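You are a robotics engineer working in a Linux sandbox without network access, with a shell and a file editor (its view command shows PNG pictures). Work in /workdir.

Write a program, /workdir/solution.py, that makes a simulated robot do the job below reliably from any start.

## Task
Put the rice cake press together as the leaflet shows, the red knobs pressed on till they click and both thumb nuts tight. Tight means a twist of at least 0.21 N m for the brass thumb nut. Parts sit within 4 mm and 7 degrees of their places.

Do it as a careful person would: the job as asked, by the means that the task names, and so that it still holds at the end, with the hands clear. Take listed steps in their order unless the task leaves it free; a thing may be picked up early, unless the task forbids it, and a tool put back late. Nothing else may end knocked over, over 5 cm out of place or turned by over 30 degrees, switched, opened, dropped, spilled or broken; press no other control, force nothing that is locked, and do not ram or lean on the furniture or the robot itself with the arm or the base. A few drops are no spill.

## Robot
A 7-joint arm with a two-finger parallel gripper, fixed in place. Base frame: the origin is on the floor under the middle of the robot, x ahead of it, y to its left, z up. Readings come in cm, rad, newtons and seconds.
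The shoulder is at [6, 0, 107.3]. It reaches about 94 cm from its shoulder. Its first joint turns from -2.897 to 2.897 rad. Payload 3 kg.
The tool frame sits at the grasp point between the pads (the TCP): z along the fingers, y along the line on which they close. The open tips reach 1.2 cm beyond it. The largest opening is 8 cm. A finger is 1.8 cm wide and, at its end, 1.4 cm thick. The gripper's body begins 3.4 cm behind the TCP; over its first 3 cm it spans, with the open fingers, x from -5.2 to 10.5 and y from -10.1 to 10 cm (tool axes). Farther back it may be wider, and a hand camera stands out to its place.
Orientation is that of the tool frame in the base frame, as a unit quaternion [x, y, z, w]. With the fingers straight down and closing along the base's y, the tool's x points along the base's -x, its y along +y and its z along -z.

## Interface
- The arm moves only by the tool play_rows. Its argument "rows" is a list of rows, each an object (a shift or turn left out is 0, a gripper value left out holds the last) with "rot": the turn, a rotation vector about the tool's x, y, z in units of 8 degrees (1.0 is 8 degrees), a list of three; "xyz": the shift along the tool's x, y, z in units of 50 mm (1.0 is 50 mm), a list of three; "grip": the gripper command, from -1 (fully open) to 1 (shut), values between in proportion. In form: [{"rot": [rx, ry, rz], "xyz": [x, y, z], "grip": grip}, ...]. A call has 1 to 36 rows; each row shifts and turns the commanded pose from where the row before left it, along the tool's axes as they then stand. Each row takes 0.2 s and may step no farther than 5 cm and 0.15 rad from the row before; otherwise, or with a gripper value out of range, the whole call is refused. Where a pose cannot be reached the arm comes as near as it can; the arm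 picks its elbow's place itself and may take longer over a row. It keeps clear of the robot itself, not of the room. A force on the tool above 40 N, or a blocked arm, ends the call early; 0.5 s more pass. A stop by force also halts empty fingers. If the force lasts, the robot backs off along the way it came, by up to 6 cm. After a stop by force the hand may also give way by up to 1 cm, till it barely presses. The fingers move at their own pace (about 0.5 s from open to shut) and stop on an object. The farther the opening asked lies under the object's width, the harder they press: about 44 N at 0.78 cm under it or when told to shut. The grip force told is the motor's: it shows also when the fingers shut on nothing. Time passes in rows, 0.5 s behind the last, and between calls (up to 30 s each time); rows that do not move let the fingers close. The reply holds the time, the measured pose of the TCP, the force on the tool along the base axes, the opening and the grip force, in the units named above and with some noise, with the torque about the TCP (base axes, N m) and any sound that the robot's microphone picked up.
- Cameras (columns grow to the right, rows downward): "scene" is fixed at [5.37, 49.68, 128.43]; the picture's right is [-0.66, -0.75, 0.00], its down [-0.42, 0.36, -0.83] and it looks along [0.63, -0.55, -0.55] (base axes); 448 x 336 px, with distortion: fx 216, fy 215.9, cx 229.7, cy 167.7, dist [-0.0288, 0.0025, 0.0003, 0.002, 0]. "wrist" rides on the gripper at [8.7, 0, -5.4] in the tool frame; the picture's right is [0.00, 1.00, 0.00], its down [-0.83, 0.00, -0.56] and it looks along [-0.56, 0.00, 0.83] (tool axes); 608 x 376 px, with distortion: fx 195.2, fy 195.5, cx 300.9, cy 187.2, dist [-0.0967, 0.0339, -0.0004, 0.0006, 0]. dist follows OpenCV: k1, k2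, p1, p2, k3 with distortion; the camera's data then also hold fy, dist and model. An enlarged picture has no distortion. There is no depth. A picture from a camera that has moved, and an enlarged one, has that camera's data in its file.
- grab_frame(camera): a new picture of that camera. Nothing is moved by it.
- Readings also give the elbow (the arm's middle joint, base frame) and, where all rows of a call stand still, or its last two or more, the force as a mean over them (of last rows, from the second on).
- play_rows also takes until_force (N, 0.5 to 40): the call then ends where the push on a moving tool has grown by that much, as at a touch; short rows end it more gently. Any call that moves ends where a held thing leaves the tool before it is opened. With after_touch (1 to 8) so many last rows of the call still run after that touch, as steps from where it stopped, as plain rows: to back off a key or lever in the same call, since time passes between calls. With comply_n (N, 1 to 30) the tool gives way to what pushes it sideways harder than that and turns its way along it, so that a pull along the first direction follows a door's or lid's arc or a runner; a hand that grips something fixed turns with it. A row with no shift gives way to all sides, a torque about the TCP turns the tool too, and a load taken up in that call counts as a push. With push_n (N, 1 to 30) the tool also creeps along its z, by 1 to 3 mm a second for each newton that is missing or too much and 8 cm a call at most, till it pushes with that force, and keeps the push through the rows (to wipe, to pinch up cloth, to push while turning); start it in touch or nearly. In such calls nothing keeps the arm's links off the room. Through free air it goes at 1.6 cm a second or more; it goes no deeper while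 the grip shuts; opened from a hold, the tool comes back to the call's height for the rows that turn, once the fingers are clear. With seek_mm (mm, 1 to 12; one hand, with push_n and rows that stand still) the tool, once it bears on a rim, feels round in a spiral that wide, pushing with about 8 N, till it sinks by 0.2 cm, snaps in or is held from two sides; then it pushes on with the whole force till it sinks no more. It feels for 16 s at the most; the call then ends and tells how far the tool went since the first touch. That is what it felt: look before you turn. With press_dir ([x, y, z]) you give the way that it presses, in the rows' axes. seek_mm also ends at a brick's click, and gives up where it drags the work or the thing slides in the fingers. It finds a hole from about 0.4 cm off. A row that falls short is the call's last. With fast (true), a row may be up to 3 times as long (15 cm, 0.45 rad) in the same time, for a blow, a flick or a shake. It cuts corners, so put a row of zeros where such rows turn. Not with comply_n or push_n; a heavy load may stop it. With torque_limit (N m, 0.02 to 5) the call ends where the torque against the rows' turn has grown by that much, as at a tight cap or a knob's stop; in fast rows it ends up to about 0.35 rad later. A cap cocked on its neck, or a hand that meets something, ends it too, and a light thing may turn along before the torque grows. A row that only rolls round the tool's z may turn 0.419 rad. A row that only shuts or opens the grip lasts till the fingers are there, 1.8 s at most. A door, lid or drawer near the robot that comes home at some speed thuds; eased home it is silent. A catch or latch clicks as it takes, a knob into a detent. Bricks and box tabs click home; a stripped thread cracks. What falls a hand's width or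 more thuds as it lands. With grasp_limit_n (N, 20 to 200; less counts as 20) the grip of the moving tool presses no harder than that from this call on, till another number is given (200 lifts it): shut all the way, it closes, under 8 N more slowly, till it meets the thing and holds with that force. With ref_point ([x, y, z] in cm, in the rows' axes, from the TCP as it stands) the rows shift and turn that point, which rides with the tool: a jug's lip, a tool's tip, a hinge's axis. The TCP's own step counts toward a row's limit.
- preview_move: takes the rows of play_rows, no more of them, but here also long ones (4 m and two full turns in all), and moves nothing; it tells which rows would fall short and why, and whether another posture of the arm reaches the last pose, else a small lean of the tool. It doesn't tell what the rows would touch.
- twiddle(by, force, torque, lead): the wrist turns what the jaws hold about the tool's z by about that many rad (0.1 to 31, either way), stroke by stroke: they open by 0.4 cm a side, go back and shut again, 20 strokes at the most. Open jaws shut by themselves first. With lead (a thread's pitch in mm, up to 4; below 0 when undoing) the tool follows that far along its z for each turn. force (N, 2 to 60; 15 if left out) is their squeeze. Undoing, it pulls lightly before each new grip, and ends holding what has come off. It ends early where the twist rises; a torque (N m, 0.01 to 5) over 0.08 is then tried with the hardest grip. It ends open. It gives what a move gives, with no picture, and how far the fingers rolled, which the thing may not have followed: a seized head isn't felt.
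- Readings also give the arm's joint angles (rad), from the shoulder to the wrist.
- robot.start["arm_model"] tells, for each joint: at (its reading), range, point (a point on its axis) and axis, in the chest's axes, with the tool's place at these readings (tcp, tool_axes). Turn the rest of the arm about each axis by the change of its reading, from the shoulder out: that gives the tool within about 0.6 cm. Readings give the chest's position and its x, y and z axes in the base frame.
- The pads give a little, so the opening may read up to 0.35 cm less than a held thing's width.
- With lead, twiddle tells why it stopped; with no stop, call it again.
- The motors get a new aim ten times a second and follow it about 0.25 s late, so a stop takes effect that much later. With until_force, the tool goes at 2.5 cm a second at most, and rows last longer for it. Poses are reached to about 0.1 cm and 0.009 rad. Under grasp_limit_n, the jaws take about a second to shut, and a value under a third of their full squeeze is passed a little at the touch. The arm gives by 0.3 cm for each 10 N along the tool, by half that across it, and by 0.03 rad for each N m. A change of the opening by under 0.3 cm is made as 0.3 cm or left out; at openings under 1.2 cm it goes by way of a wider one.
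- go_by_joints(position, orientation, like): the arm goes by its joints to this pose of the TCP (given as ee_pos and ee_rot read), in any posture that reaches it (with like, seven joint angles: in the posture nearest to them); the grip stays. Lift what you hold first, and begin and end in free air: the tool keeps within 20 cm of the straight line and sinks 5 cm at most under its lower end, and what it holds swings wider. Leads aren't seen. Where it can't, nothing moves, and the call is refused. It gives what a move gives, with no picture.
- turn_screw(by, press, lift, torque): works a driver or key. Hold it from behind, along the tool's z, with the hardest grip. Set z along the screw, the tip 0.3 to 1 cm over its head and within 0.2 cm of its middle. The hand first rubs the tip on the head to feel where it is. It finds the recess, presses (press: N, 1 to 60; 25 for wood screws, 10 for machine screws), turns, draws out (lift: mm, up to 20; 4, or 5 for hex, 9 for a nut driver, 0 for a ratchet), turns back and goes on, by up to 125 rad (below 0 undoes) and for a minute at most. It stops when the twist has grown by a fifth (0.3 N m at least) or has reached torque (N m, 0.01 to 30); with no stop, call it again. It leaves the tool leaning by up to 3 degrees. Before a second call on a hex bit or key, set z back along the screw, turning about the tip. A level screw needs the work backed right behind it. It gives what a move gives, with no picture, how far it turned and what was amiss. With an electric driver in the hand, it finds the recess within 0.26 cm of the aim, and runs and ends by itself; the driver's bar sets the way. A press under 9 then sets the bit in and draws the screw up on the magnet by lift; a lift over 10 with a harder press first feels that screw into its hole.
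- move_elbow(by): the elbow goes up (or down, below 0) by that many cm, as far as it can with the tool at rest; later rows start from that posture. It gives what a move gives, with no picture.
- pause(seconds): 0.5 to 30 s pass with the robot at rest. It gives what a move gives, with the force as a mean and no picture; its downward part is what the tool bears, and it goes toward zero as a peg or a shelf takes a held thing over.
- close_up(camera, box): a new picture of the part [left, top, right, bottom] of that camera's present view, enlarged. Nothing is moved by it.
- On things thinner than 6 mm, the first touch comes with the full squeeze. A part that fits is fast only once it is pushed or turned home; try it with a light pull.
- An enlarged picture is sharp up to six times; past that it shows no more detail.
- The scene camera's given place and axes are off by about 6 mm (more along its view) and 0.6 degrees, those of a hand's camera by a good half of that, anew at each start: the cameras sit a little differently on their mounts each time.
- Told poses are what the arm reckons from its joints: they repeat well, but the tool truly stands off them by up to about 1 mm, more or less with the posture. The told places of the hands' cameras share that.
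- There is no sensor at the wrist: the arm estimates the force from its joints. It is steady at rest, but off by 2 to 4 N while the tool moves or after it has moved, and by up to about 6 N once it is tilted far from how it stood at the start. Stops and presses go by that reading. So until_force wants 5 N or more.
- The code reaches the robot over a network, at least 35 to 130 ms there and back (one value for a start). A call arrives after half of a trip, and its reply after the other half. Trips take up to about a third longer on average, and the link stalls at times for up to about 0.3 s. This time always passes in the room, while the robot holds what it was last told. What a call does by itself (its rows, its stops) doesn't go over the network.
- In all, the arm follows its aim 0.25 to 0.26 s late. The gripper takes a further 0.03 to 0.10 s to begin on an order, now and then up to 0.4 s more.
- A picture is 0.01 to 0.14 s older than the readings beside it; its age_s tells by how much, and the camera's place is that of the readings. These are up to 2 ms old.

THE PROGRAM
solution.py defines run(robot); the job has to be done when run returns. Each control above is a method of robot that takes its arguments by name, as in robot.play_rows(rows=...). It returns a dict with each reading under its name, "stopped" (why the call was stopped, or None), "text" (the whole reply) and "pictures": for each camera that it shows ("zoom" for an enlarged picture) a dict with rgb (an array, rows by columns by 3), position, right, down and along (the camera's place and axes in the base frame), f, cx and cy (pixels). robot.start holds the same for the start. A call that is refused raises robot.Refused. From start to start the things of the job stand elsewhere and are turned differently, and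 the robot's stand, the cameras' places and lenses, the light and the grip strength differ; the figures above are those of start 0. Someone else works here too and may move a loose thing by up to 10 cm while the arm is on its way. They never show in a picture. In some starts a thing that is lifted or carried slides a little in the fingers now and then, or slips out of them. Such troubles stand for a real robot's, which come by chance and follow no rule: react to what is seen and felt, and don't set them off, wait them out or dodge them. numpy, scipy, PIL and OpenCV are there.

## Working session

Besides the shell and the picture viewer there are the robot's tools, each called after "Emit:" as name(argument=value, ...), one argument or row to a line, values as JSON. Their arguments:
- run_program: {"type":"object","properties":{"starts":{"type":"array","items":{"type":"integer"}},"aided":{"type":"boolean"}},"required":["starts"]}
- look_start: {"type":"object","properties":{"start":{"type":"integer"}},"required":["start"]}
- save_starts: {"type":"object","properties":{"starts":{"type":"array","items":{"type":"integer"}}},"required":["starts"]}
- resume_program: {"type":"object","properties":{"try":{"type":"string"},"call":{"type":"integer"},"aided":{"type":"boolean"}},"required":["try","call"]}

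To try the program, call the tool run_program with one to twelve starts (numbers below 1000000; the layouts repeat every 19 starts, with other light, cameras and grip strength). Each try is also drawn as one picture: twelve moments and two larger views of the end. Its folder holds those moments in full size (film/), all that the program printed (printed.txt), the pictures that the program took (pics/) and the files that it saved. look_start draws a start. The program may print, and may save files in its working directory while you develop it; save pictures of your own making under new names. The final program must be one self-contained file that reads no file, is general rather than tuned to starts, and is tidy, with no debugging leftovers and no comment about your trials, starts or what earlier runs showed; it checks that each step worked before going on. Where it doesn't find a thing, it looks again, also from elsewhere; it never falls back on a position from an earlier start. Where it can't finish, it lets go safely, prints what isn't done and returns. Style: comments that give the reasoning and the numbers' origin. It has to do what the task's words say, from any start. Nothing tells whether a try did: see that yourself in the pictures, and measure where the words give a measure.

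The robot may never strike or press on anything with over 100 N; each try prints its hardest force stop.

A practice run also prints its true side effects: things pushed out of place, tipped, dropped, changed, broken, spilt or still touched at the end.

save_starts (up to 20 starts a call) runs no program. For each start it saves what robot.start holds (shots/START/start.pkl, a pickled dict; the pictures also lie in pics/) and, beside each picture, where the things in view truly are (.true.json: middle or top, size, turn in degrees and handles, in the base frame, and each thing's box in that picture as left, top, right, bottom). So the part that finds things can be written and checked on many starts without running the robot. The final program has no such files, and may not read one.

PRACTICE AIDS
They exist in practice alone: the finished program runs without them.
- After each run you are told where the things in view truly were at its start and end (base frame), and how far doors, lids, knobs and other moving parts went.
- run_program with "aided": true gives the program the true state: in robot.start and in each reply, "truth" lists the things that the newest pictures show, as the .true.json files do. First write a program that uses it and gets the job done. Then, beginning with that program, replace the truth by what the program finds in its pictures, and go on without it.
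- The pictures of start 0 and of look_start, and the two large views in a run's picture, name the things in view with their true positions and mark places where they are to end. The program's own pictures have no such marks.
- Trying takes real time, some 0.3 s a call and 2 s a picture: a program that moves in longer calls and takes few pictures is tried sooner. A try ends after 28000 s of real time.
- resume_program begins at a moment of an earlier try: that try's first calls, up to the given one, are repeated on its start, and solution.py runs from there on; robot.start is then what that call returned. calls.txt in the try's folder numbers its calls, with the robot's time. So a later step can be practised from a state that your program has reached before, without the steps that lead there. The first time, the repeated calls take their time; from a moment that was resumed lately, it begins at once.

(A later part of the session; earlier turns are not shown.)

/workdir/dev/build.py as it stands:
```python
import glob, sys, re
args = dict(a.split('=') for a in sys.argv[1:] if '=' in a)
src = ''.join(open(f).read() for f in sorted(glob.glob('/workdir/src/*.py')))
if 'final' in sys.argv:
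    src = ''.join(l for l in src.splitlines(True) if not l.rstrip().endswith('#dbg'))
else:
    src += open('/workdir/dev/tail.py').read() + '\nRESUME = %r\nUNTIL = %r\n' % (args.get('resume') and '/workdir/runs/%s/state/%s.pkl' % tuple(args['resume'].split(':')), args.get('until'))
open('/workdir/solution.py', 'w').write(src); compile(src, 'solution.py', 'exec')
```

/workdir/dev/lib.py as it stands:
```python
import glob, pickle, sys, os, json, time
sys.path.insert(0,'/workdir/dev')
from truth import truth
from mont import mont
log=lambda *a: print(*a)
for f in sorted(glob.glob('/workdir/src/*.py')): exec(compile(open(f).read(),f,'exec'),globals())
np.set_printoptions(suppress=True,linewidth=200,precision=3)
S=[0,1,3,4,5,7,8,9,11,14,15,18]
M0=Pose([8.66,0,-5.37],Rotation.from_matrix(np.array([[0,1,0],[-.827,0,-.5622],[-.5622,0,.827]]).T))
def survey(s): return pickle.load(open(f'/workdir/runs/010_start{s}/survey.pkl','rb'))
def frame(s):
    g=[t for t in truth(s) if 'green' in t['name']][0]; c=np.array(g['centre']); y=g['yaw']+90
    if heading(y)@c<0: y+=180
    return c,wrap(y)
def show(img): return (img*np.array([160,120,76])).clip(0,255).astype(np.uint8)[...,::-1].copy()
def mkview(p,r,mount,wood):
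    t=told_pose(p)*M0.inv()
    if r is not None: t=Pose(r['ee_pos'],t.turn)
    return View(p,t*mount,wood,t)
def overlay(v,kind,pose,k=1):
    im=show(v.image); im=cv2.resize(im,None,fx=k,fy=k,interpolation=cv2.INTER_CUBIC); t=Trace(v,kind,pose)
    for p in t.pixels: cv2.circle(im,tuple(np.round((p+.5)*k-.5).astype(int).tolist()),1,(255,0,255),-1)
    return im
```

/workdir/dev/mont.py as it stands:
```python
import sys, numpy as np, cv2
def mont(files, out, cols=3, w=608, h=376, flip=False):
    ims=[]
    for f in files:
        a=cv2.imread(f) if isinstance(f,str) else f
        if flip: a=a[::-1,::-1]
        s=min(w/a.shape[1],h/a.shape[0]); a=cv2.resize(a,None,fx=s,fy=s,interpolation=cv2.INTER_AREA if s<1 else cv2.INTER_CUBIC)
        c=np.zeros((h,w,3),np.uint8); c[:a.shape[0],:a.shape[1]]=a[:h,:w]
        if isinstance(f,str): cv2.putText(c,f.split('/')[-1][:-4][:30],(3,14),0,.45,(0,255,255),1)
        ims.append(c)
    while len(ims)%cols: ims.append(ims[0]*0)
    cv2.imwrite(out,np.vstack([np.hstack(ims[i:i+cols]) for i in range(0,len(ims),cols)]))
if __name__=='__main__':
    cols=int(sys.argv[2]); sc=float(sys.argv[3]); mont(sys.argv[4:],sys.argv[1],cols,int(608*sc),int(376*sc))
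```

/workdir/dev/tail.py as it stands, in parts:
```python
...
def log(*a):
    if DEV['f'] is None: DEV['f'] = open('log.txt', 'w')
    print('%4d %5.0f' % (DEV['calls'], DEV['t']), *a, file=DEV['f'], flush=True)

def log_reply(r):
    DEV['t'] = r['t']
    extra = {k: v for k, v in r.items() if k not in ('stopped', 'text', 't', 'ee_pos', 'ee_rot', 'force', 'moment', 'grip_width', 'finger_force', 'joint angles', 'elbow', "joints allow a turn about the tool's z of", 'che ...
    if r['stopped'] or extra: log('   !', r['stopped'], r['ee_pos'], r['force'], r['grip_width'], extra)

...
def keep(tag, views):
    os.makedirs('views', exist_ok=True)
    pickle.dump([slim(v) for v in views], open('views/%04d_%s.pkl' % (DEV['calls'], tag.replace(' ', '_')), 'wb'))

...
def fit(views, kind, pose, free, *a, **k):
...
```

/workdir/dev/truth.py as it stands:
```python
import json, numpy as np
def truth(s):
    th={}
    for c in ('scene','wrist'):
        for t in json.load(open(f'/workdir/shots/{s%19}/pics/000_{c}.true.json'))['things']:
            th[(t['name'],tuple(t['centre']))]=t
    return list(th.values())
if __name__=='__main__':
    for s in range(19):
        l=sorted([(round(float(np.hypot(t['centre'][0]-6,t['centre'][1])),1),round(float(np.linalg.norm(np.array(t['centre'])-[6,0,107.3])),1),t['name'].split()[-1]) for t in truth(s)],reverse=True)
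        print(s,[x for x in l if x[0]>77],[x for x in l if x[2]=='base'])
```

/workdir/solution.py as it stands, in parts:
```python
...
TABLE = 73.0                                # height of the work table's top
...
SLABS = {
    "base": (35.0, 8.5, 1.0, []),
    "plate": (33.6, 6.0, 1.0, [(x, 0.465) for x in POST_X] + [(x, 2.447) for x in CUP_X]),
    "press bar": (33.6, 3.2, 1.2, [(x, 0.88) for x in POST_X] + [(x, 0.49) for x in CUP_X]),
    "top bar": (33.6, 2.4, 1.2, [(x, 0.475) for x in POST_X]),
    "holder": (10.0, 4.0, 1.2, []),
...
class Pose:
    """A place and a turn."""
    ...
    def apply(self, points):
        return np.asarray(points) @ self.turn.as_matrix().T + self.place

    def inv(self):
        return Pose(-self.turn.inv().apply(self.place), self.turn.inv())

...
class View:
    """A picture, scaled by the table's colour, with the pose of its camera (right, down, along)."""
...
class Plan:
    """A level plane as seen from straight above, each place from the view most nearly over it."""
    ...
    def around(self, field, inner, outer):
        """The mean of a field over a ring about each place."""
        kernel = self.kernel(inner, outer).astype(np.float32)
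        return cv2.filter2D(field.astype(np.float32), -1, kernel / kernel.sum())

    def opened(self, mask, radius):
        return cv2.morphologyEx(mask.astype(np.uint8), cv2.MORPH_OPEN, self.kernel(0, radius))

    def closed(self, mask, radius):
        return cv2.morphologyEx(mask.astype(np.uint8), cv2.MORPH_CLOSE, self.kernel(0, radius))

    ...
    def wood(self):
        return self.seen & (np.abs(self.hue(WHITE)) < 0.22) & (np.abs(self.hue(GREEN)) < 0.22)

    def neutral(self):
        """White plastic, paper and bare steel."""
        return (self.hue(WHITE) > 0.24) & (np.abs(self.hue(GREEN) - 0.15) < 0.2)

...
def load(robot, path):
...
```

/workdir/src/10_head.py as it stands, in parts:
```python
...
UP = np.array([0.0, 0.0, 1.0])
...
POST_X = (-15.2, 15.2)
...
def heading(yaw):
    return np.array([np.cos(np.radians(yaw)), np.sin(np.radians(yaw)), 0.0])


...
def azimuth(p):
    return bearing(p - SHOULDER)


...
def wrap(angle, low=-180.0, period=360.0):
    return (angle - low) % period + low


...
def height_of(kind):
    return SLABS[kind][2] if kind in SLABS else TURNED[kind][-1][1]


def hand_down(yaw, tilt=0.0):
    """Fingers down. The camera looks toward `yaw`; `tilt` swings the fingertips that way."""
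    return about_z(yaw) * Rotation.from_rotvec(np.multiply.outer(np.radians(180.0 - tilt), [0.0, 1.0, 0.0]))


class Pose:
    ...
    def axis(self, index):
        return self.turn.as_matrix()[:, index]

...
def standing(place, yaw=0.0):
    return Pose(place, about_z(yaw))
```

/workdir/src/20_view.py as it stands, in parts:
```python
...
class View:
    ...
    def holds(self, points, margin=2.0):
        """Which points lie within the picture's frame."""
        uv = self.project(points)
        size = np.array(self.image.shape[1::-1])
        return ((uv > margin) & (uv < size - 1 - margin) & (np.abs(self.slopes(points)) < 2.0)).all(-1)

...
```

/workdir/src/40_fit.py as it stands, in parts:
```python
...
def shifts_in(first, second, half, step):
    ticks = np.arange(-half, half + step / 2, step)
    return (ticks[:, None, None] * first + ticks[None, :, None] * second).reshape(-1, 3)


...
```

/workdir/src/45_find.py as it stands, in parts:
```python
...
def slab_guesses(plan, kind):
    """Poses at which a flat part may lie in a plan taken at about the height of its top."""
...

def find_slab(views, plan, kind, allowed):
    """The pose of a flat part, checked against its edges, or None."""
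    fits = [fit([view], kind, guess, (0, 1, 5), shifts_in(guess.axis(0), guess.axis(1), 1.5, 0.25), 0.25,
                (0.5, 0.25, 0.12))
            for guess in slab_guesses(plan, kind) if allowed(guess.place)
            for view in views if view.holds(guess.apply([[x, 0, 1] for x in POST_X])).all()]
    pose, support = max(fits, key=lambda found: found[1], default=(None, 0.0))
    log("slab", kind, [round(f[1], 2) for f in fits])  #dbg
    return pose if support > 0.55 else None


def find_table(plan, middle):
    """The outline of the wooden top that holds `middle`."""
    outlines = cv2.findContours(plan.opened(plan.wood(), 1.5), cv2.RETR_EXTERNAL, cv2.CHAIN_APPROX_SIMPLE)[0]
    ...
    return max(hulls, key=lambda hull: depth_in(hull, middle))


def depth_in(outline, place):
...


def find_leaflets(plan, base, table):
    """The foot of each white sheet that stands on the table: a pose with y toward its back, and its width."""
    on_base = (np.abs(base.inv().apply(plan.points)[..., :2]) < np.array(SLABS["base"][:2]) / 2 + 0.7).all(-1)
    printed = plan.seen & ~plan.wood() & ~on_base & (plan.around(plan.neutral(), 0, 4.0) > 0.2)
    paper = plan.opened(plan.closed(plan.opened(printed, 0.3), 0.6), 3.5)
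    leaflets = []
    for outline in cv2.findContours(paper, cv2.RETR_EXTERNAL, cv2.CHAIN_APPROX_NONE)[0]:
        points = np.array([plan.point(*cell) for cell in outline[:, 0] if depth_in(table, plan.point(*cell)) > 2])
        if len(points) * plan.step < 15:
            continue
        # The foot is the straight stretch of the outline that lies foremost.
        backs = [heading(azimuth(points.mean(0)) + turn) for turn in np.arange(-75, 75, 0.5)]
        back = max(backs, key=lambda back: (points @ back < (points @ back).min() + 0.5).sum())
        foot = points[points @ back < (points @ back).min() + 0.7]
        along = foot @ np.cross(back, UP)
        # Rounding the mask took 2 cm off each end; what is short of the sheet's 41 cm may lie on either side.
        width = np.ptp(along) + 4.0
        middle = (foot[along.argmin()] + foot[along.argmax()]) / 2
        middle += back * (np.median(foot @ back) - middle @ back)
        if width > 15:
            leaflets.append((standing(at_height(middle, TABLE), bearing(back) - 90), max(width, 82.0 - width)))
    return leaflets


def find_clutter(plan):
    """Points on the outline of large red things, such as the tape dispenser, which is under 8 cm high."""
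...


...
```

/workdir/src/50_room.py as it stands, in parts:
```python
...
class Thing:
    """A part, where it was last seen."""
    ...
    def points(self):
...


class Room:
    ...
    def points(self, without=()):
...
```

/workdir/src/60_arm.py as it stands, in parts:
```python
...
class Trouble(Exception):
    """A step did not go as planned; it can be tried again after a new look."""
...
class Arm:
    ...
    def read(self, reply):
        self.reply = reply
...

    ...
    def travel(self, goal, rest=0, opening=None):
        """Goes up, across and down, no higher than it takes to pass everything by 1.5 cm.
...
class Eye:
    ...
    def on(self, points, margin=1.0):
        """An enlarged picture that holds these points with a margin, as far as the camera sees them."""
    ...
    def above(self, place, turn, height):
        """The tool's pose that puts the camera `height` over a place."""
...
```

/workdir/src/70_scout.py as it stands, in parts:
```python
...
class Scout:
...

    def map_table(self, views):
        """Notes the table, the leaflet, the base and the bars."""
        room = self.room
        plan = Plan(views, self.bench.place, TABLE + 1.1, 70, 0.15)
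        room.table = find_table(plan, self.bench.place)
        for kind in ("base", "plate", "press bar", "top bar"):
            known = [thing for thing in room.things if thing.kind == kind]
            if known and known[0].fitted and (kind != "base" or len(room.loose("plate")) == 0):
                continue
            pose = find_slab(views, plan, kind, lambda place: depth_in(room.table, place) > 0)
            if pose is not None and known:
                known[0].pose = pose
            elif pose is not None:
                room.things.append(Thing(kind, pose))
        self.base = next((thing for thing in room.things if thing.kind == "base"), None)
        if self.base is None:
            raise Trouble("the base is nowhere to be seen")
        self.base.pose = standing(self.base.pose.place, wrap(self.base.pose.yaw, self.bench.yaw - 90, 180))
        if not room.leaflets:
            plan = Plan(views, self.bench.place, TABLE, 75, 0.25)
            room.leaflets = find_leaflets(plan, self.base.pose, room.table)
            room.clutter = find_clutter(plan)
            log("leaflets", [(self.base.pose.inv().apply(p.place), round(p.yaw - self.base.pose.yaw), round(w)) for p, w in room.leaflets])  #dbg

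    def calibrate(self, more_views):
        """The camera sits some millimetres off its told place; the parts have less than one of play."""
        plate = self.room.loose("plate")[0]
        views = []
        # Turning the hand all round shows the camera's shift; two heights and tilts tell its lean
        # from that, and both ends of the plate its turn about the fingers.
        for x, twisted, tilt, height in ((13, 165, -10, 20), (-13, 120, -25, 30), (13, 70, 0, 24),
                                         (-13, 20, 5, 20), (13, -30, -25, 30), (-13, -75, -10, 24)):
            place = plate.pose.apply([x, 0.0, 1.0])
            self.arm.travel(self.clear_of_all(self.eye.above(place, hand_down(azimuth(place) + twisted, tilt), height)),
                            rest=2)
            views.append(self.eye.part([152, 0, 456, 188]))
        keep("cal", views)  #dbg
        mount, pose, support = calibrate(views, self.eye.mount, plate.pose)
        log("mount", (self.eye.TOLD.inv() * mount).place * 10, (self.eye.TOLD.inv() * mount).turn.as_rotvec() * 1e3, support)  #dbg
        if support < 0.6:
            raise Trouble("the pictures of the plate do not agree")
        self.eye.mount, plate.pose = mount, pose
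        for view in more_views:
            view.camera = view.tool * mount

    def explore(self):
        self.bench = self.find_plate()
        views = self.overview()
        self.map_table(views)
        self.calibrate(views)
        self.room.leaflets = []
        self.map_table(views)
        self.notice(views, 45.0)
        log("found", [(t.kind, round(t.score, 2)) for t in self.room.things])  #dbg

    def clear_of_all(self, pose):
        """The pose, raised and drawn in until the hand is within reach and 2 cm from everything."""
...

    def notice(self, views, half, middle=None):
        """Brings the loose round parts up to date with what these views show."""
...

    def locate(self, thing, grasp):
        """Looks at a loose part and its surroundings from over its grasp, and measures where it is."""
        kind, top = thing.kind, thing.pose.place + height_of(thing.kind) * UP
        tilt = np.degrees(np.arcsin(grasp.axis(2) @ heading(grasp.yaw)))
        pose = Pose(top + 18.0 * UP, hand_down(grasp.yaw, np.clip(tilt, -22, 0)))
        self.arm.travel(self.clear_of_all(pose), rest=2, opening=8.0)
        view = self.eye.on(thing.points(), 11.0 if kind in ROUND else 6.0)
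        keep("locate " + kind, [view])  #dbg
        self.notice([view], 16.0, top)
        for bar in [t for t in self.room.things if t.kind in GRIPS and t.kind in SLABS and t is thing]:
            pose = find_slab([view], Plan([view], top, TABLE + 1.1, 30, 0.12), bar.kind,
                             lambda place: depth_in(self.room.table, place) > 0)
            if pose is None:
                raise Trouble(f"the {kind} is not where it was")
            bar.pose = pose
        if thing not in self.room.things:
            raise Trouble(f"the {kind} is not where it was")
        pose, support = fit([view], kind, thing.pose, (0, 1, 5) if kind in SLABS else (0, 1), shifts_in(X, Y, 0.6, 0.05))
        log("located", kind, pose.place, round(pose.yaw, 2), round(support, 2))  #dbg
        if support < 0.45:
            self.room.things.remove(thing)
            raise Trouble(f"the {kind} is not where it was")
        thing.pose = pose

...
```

View /workdir/v/a.png

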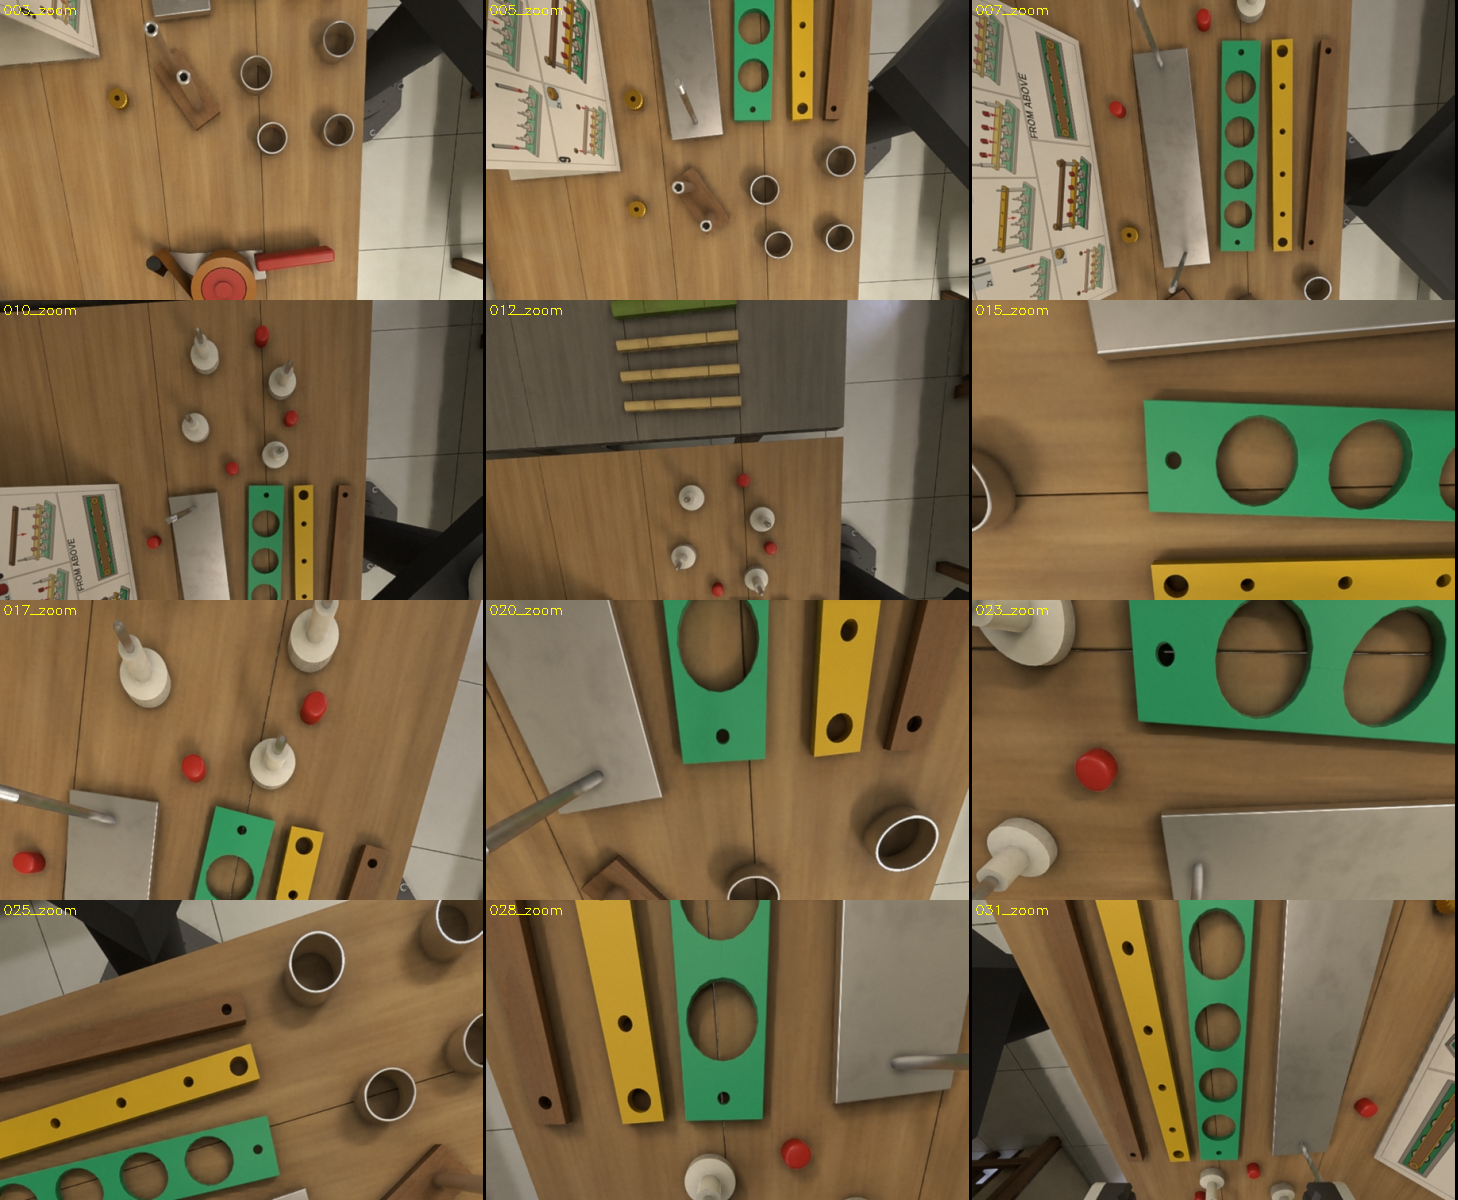

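```bash
cd /workdir && wc -l src/* solution.py && cat >> dev/lib.py <<'E'
def unslim(d):
    v=View.__new__(View); v.__dict__.update(d); v.image=d['image'].astype(np.float32)/80
    v.camera=Pose(d['camera'][0],Rotation.from_quat(d['camera'][1])); v.tool=Pose(d['tool'][0],Rotation.from_quat(d['tool'][1])); return v
def views(run,tag,i=0): return [unslim(d) for d in pickle.load(open(sorted(glob.glob(f'/workdir/runs/{run}/views/*{tag}*.pkl'))[i],'rb'))]
def UN(p): return Pose(p[0],Rotation.from_quat(p[1]))
def state(run,name='plate0'): return pickle.load(open(f'/workdir/runs/{run}/state/{name}.pkl','rb'))
def loadfit(f):
    v,kind,p0,p1,s=pickle.load(open(f,'rb')); return unslim(v),kind,UN(p0),UN(p1),s
E
cd dev; python3 - <<'E'
from lib import *
vs=views('012_start13','overview'); st=state('012_start13'); m=UN(st['mount'])
for v in vs: v.camera=v.tool*m
plan=Plan(vs,st['bench'][0],TABLE,75,.25); base=UN(st['things'][0]['pose'])
on_base = (np.abs(base.inv().apply(plan.points)[..., :2]) < np.array(SLABS["base"][:2]) / 2 + 0.7).all(-1)
printed = plan.seen & ~plan.wood() & ~on_base & (plan.around(plan.neutral(), 0, 4.0) > 0.2)
paper = plan.opened(plan.closed(plan.opened(printed, 0.3), 0.6), 3.5)
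g=lambda m: np.dstack([m.astype(np.uint8)*255]*3)
mont([show(plan.image),g(printed),g(paper)],'/workdir/v/a.png',3,600,600)
E
```

```text
   129 src/10_head.py
   176 src/20_view.py
   187 src/40_fit.py
   131 src/45_find.py
   149 src/50_room.py
   177 src/60_arm.py
   197 src/70_scout.py
   258 src/80_job.py
  1487 solution.py
  2891 total
```

View /workdir/v/a.png

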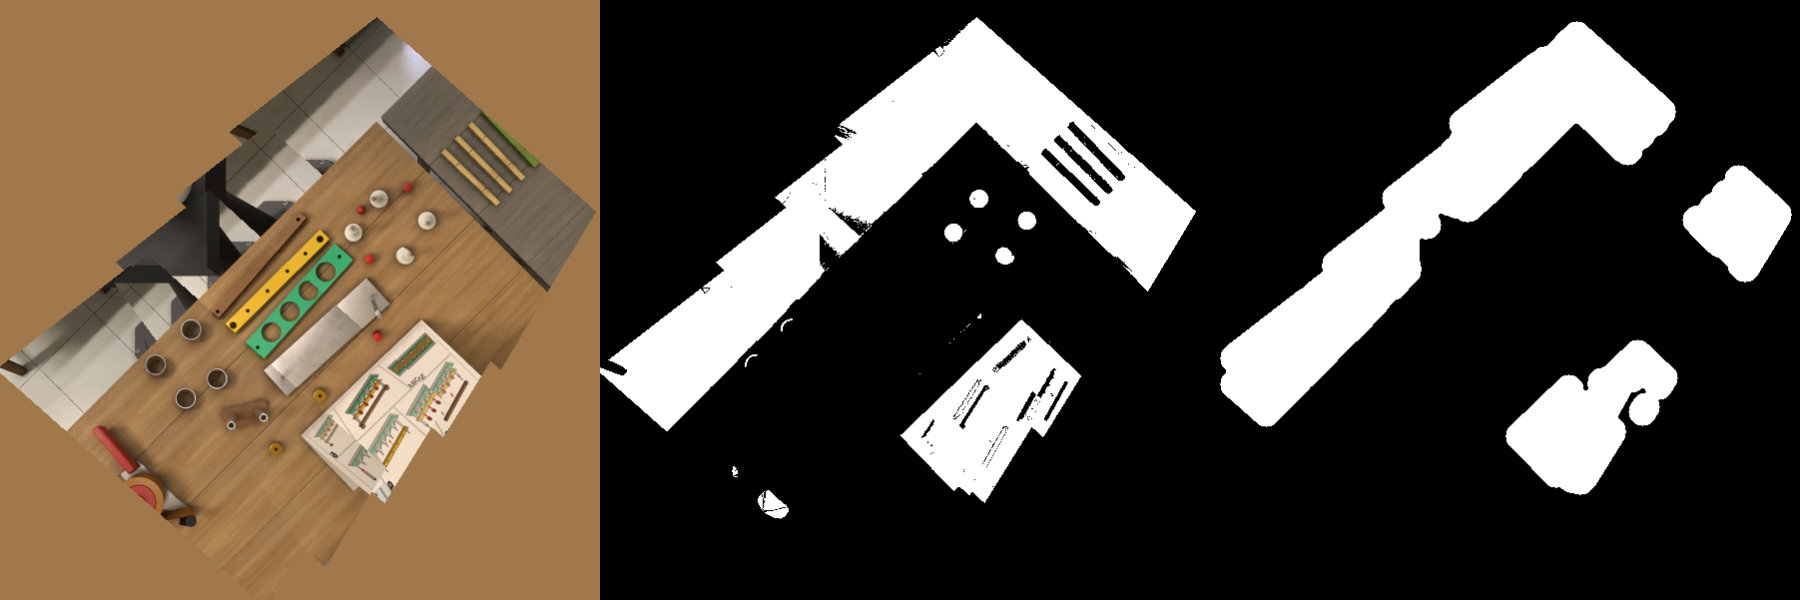

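```bash
cd /workdir && python3 - <<'E'
s=open('src/45_find.py').read()
s=s.replace("paper = plan.opened(plan.closed(plan.opened(printed, 0.3), 0.6), 3.5)","paper = plan.opened(ndimage.binary_fill_holes(printed), 2.6)")
s=s.replace("took 2 cm off each end","took 1 cm off each end").replace("np.ptp(along) + 4.0","np.ptp(along) + 2.0")
open('src/45_find.py','w').write(s)
s=open('src/70_scout.py').read()
a=s.index('    def map_table'); b=s.index('    def calibrate')
s=s[:a]+'''    def map_table(self, views, rough=False):
        """Notes the table, the base, the bars and the leaflet; `rough` leaves out the check by their edges."""
        room = self.room
        plan = Plan(views, self.bench.place, TABLE + 1.1, 70, 0.25 if rough else 0.15)
        room.table = find_table(plan, self.bench.place)
        room.things = []
        for kind in ("base", "plate") if rough else ("base", "plate", "press bar", "top bar"):
            guesses = [guess for guess in slab_guesses(plan, kind) if depth_in(room.table, guess.place) > 0]
            pose = guesses[0] if rough and guesses else best_fit(views, kind, guesses)
            if pose is not None:
                room.things.append(Thing(kind, standing(pose.place, wrap(pose.yaw, self.bench.yaw - 90, 180))))
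            elif kind in ("base", "plate"):
                raise Trouble(f"the {kind} is nowhere to be seen")
        self.base = room.things[0]
        plan = Plan(views, self.bench.place, TABLE, 75, 0.25)
        room.leaflets = find_leaflets(plan, self.base.pose, room.table)
        room.clutter = find_clutter(plan)
        log("leaflets", [(self.base.pose.inv().apply(p.place), round(p.yaw - self.base.pose.yaw), round(w)) for p, w in room.leaflets])  #dbg

'''+s[b:]
s=s.replace('''        self.map_table(views)
        self.calibrate(views)
        self.room.leaflets = []
''','''        self.map_table(views, rough=True)
        self.calibrate(views)
''')
a=s.index('    def locate'); b=s.index('        if thing not in self.room.things:')
s=s[:a]+'''    def locate(self, thing, grasp):
        """Looks at a loose part and its surroundings from over its grasp, and measures where it is."""
        kind, top = thing.kind, thing.pose.place + height_of(thing.kind) * UP
        if kind in SLABS:                   # a bar has to lie along the picture's long side
            pose = self.eye.above(top, hand_down(wrap(thing.pose.yaw + 90, azimuth(top) - 90, 180), -20), 28.0)
        else:
            tilt = np.degrees(np.arcsin(grasp.axis(2) @ heading(grasp.yaw)))
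            pose = Pose(top + 18.0 * UP, hand_down(grasp.yaw, np.clip(tilt, -22, 0)))
        self.arm.travel(self.clear_of_all(pose), rest=2, opening=8.0)
        view = self.eye.on(thing.points(), 11.0)
        keep("locate " + kind, [view])  #dbg
        self.notice([view], 16.0, top)
        if kind in SLABS:
            guesses = slab_guesses(Plan([view], top, TABLE + 1.1, 30, 0.12), kind)
            pose = best_fit([view], kind, [guess for guess in guesses if depth_in(self.room.table, guess.place) > 0])
            if pose is None:
                raise Trouble(f"the {kind} is not where it was")
            thing.pose = pose
'''+s[b:]
open('src/70_scout.py','w').write(s)
s=open('src/45_find.py').read()
a=s.index('def find_slab'); b=s.index('    pose, support = max(fits')
s=s[:a]+'''def best_fit(views, kind, guesses):
    """The pose of a flat part, from the guess that its edges bear out best, or None."""
    fits = [fit([view], kind, guess, (0, 1, 5), shifts_in(guess.axis(0), guess.axis(1), 1.5, 0.25), 0.25,
                (0.5, 0.25, 0.12))
            for guess in guesses for view in views if view.holds(guess.apply([[x, 0, 1] for x in POST_X])).all()]
'''+s[b:]
open('src/45_find.py','w').write(s)
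s=open('dev/tail.py').read()
s=s.replace("'arm_model', 'truth')","'arm_model', 'truth', 'mean force')")
open('dev/tail.py','w').write(s)
E
cat > dev/lg.sh <<'E'
#!/bin/bash
grep -v -E "travel|seen |settled" /workdir/runs/$1/log.txt | cut -c1-${2:-260}
E
chmod +x dev/lg.sh; python3 dev/build.py until=ring2 && echo ok
```

```text
ok
```

Emit:
run_program(
  starts=[13],
)

```text
start 13: the program ran to its end; ended at 90 s after 51 calls; force stops 0; side effects: pr plate is still touched; picture: runs/013_start13/film.png
truly, at the start (base frame, cm): press base middle [45.3, 38.5, 81.1], turned -42.0 degrees; green mould plate middle [38.7, 29.7, 73.5], turned -48.0 degrees; yellow press bar middle [33.4, 24.9, 73.6], turned -45.0 degrees; wooden top bar middle [28.8, 20.9, 73.6], turned -49.0 degrees; steel mould ring middle [12.3, 37.7, 74.2], turned -161.0 degrees; white tamper middle [52.3, 12.7, 76.7], turned 137.0 degrees; steel mould ring middle [3.1, 46.6, 74.2], turned -162.0 degrees; white tamper middle [64.9, 18.2, 76.7], turned 81.0 degrees; steel mould ring middle [10.1, 54.5, 74.2], turned 140.0 degrees; white tamper middle [59.0, 3.9, 76.7], turned -40.0 degrees; steel mould ring middle [18.4, 49.2, 74.2], turned -15.0 degrees; white tamper middle [70.6, 9.2, 76.7], turned 52.0 degrees; guide tube middle [22.3, 58.6, 79.4], turned -13.0 degrees; guide tube middle [28.1, 57.2, 79.4], turned -13.0 degrees; red knob middle [54.3, 6.8, 73.9], turned -149.0 degrees; red knob middle [56.1, 19.0, 73.9], turned 107.0 degrees
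truly, at the end (base frame, cm): press base middle [45.3, 38.5, 81.1], turned -42.0 degrees; green mould plate middle [45.3, 38.4, 74.8], turned -42.0 degrees; yellow press bar middle [33.4, 24.9, 73.6], turned -45.0 degrees; wooden top bar middle [28.8, 20.9, 73.6], turned -49.0 degrees; steel mould ring middle [12.3, 37.7, 74.2], turned -161.0 degrees; steel mould ring middle [3.1, 46.6, 74.2], turned -162.0 degrees; white tamper middle [64.9, 18.2, 76.7], turned 81.0 degrees; steel mould ring middle [10.1, 54.5, 74.2], turned 140.0 degrees; white tamper middle [59.0, 3.9, 76.7], turned -40.0 degrees; steel mould ring middle [18.4, 49.2, 74.2], turned -15.0 degrees; white tamper middle [70.6, 9.2, 76.7], turned 52.0 degrees; guide tube middle [22.3, 58.6, 79.4], turned -13.0 degrees; guide tube middle [28.1, 57.2, 79.4], turned -13.0 degrees; red knob middle [65.9, 1.2, 73.9], turned -10.0 degrees; red knob middle [58.1, 37.8, 73.9], turned -146.0 degrees; brass thumb nut middle [32.5, 66.2, 73.8], turned 156.0 degrees
FAILED Trouble('the plate sticks on its way down')
```

```bash
cd /workdir && ls && wc -l src/* dev/*.py && dev/lg.sh 013_start13 | tail -50
```

```text
dev
pics
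runs
shots
solution.py
src
start0
v
  129 src/10_head.py
  176 src/20_view.py
  187 src/40_fit.py
  130 src/45_find.py
  149 src/50_room.py
  177 src/60_arm.py
  194 src/70_scout.py
  258 src/80_job.py
   54 dev/base.py
    8 dev/build.py
   29 dev/exp_settle.py
   31 dev/exp_survey.py
    8 dev/ext.py
   61 dev/geo.py
   34 dev/geo2.py
   22 dev/geo3.py
   31 dev/lib.py
   14 dev/mont.py
   20 dev/montage0.py
    8 dev/t1.py
   21 dev/t2.py
    6 dev/t3.py
    6 dev/t3b.py
   13 dev/t4.py
   80 dev/tail.py
   11 dev/truth.py
 1857 total
  10    15 leaflets [(array([-0.31, 13.78,  0.  ]), -1, 42), (array([-15.31, -29.88,   0.  ]), -8, 53)]
  22    37 mount [ 0.08 -3.3   8.29] [0.04 0.52 1.76] 1.0
  22    37 slab base [0.95]
  22    37 slab plate [1.0]
  22    37 slab press bar [0.99]
  22    37 slab top bar [0.71, 0.71, 0.71]
  22    37 leaflets [(array([-0.37, 13.49,  0.  ]), -2, 42)]
  22    37 found [('base', 1.0), ('plate', 1.0), ('press bar', 1.0), ('top bar', 1.0), ('ring', 1.0), ('ring', 1.0), ('ring', 1.0), ('ring', 1.0), ('tamper', 1.0), ('tamper', 0.98), ('tamper', 0.98), ('tamper', 0.98), ('tube', 0.98), ('tube', 0.96), ('knob', 0
  22    37 ===== plate0
  24    49 slab plate [1.0]
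  24    49 located plate [38.64 29.71 73.  ] 131.94 1.0
  24    49 plan plate (90, 0, 37.4) True
  26    54 last look [-0.06 -0.02  0.  ] 0.85
  31    60 gripped plate 5.97 33.9
  32    60 hold plate [-0.02  0.01 -0.05] [ 0.   -0.29  0.  ] 0.98
  35    62 hold plate [-0.02  0.01 -0.05] [ 0.   -0.26 -0.  ] 0.97
  37    65 measured post [56.55 28.24 73.  ] [-0.03 -0.06] 0.85 from [-5.3 -6.  12. ]
  39    68 measured post [34.03 48.66 73.  ] [-0.   -0.04] 0.94 from [-5.3 -5.9 12. ]
  39    68 posts apart 30.4
  40    68 hold plate [-0.02  0.01 -0.07] [ 0.   -0.34 -0.  ] 0.95
  40    68 aim plate 93 0 0.24
  49    81 thread plate left -0.03 moved [-0.04 -0.05] [0.7, -0.2, 0.0] [-0.11, 0.18, -0.09] None
  51    90    ! stopped in row 4: the force on the tool changed by as much as was asked; the commanded pose now lies on the row's line, as far along as the tool got [45.34, 38.41, 75.74] [-0.5, -0.2, 2.0] 5.97 {'stopped in row 4': "the force on the tool change
  51    90 home plate 0.0 0.31 [-0.5, -0.2, 2.0]
  51    90 Traceback (most recent call last):
  File "solution.py", line 1477, in run
    job.step(k, x)
    ~~~~~~~~^^^^^^
  File "solution.py", line 1400, in step
    self.put(kind, x)
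    ~~~~~~~~^^^^^^^^^
  File "solution.py", line 1374, in put
    raise Trouble(f"the {kind} sticks on its way down")
<run_path>.Trouble: the plate sticks on its way down

  51    90 real 90 cpu 13
```

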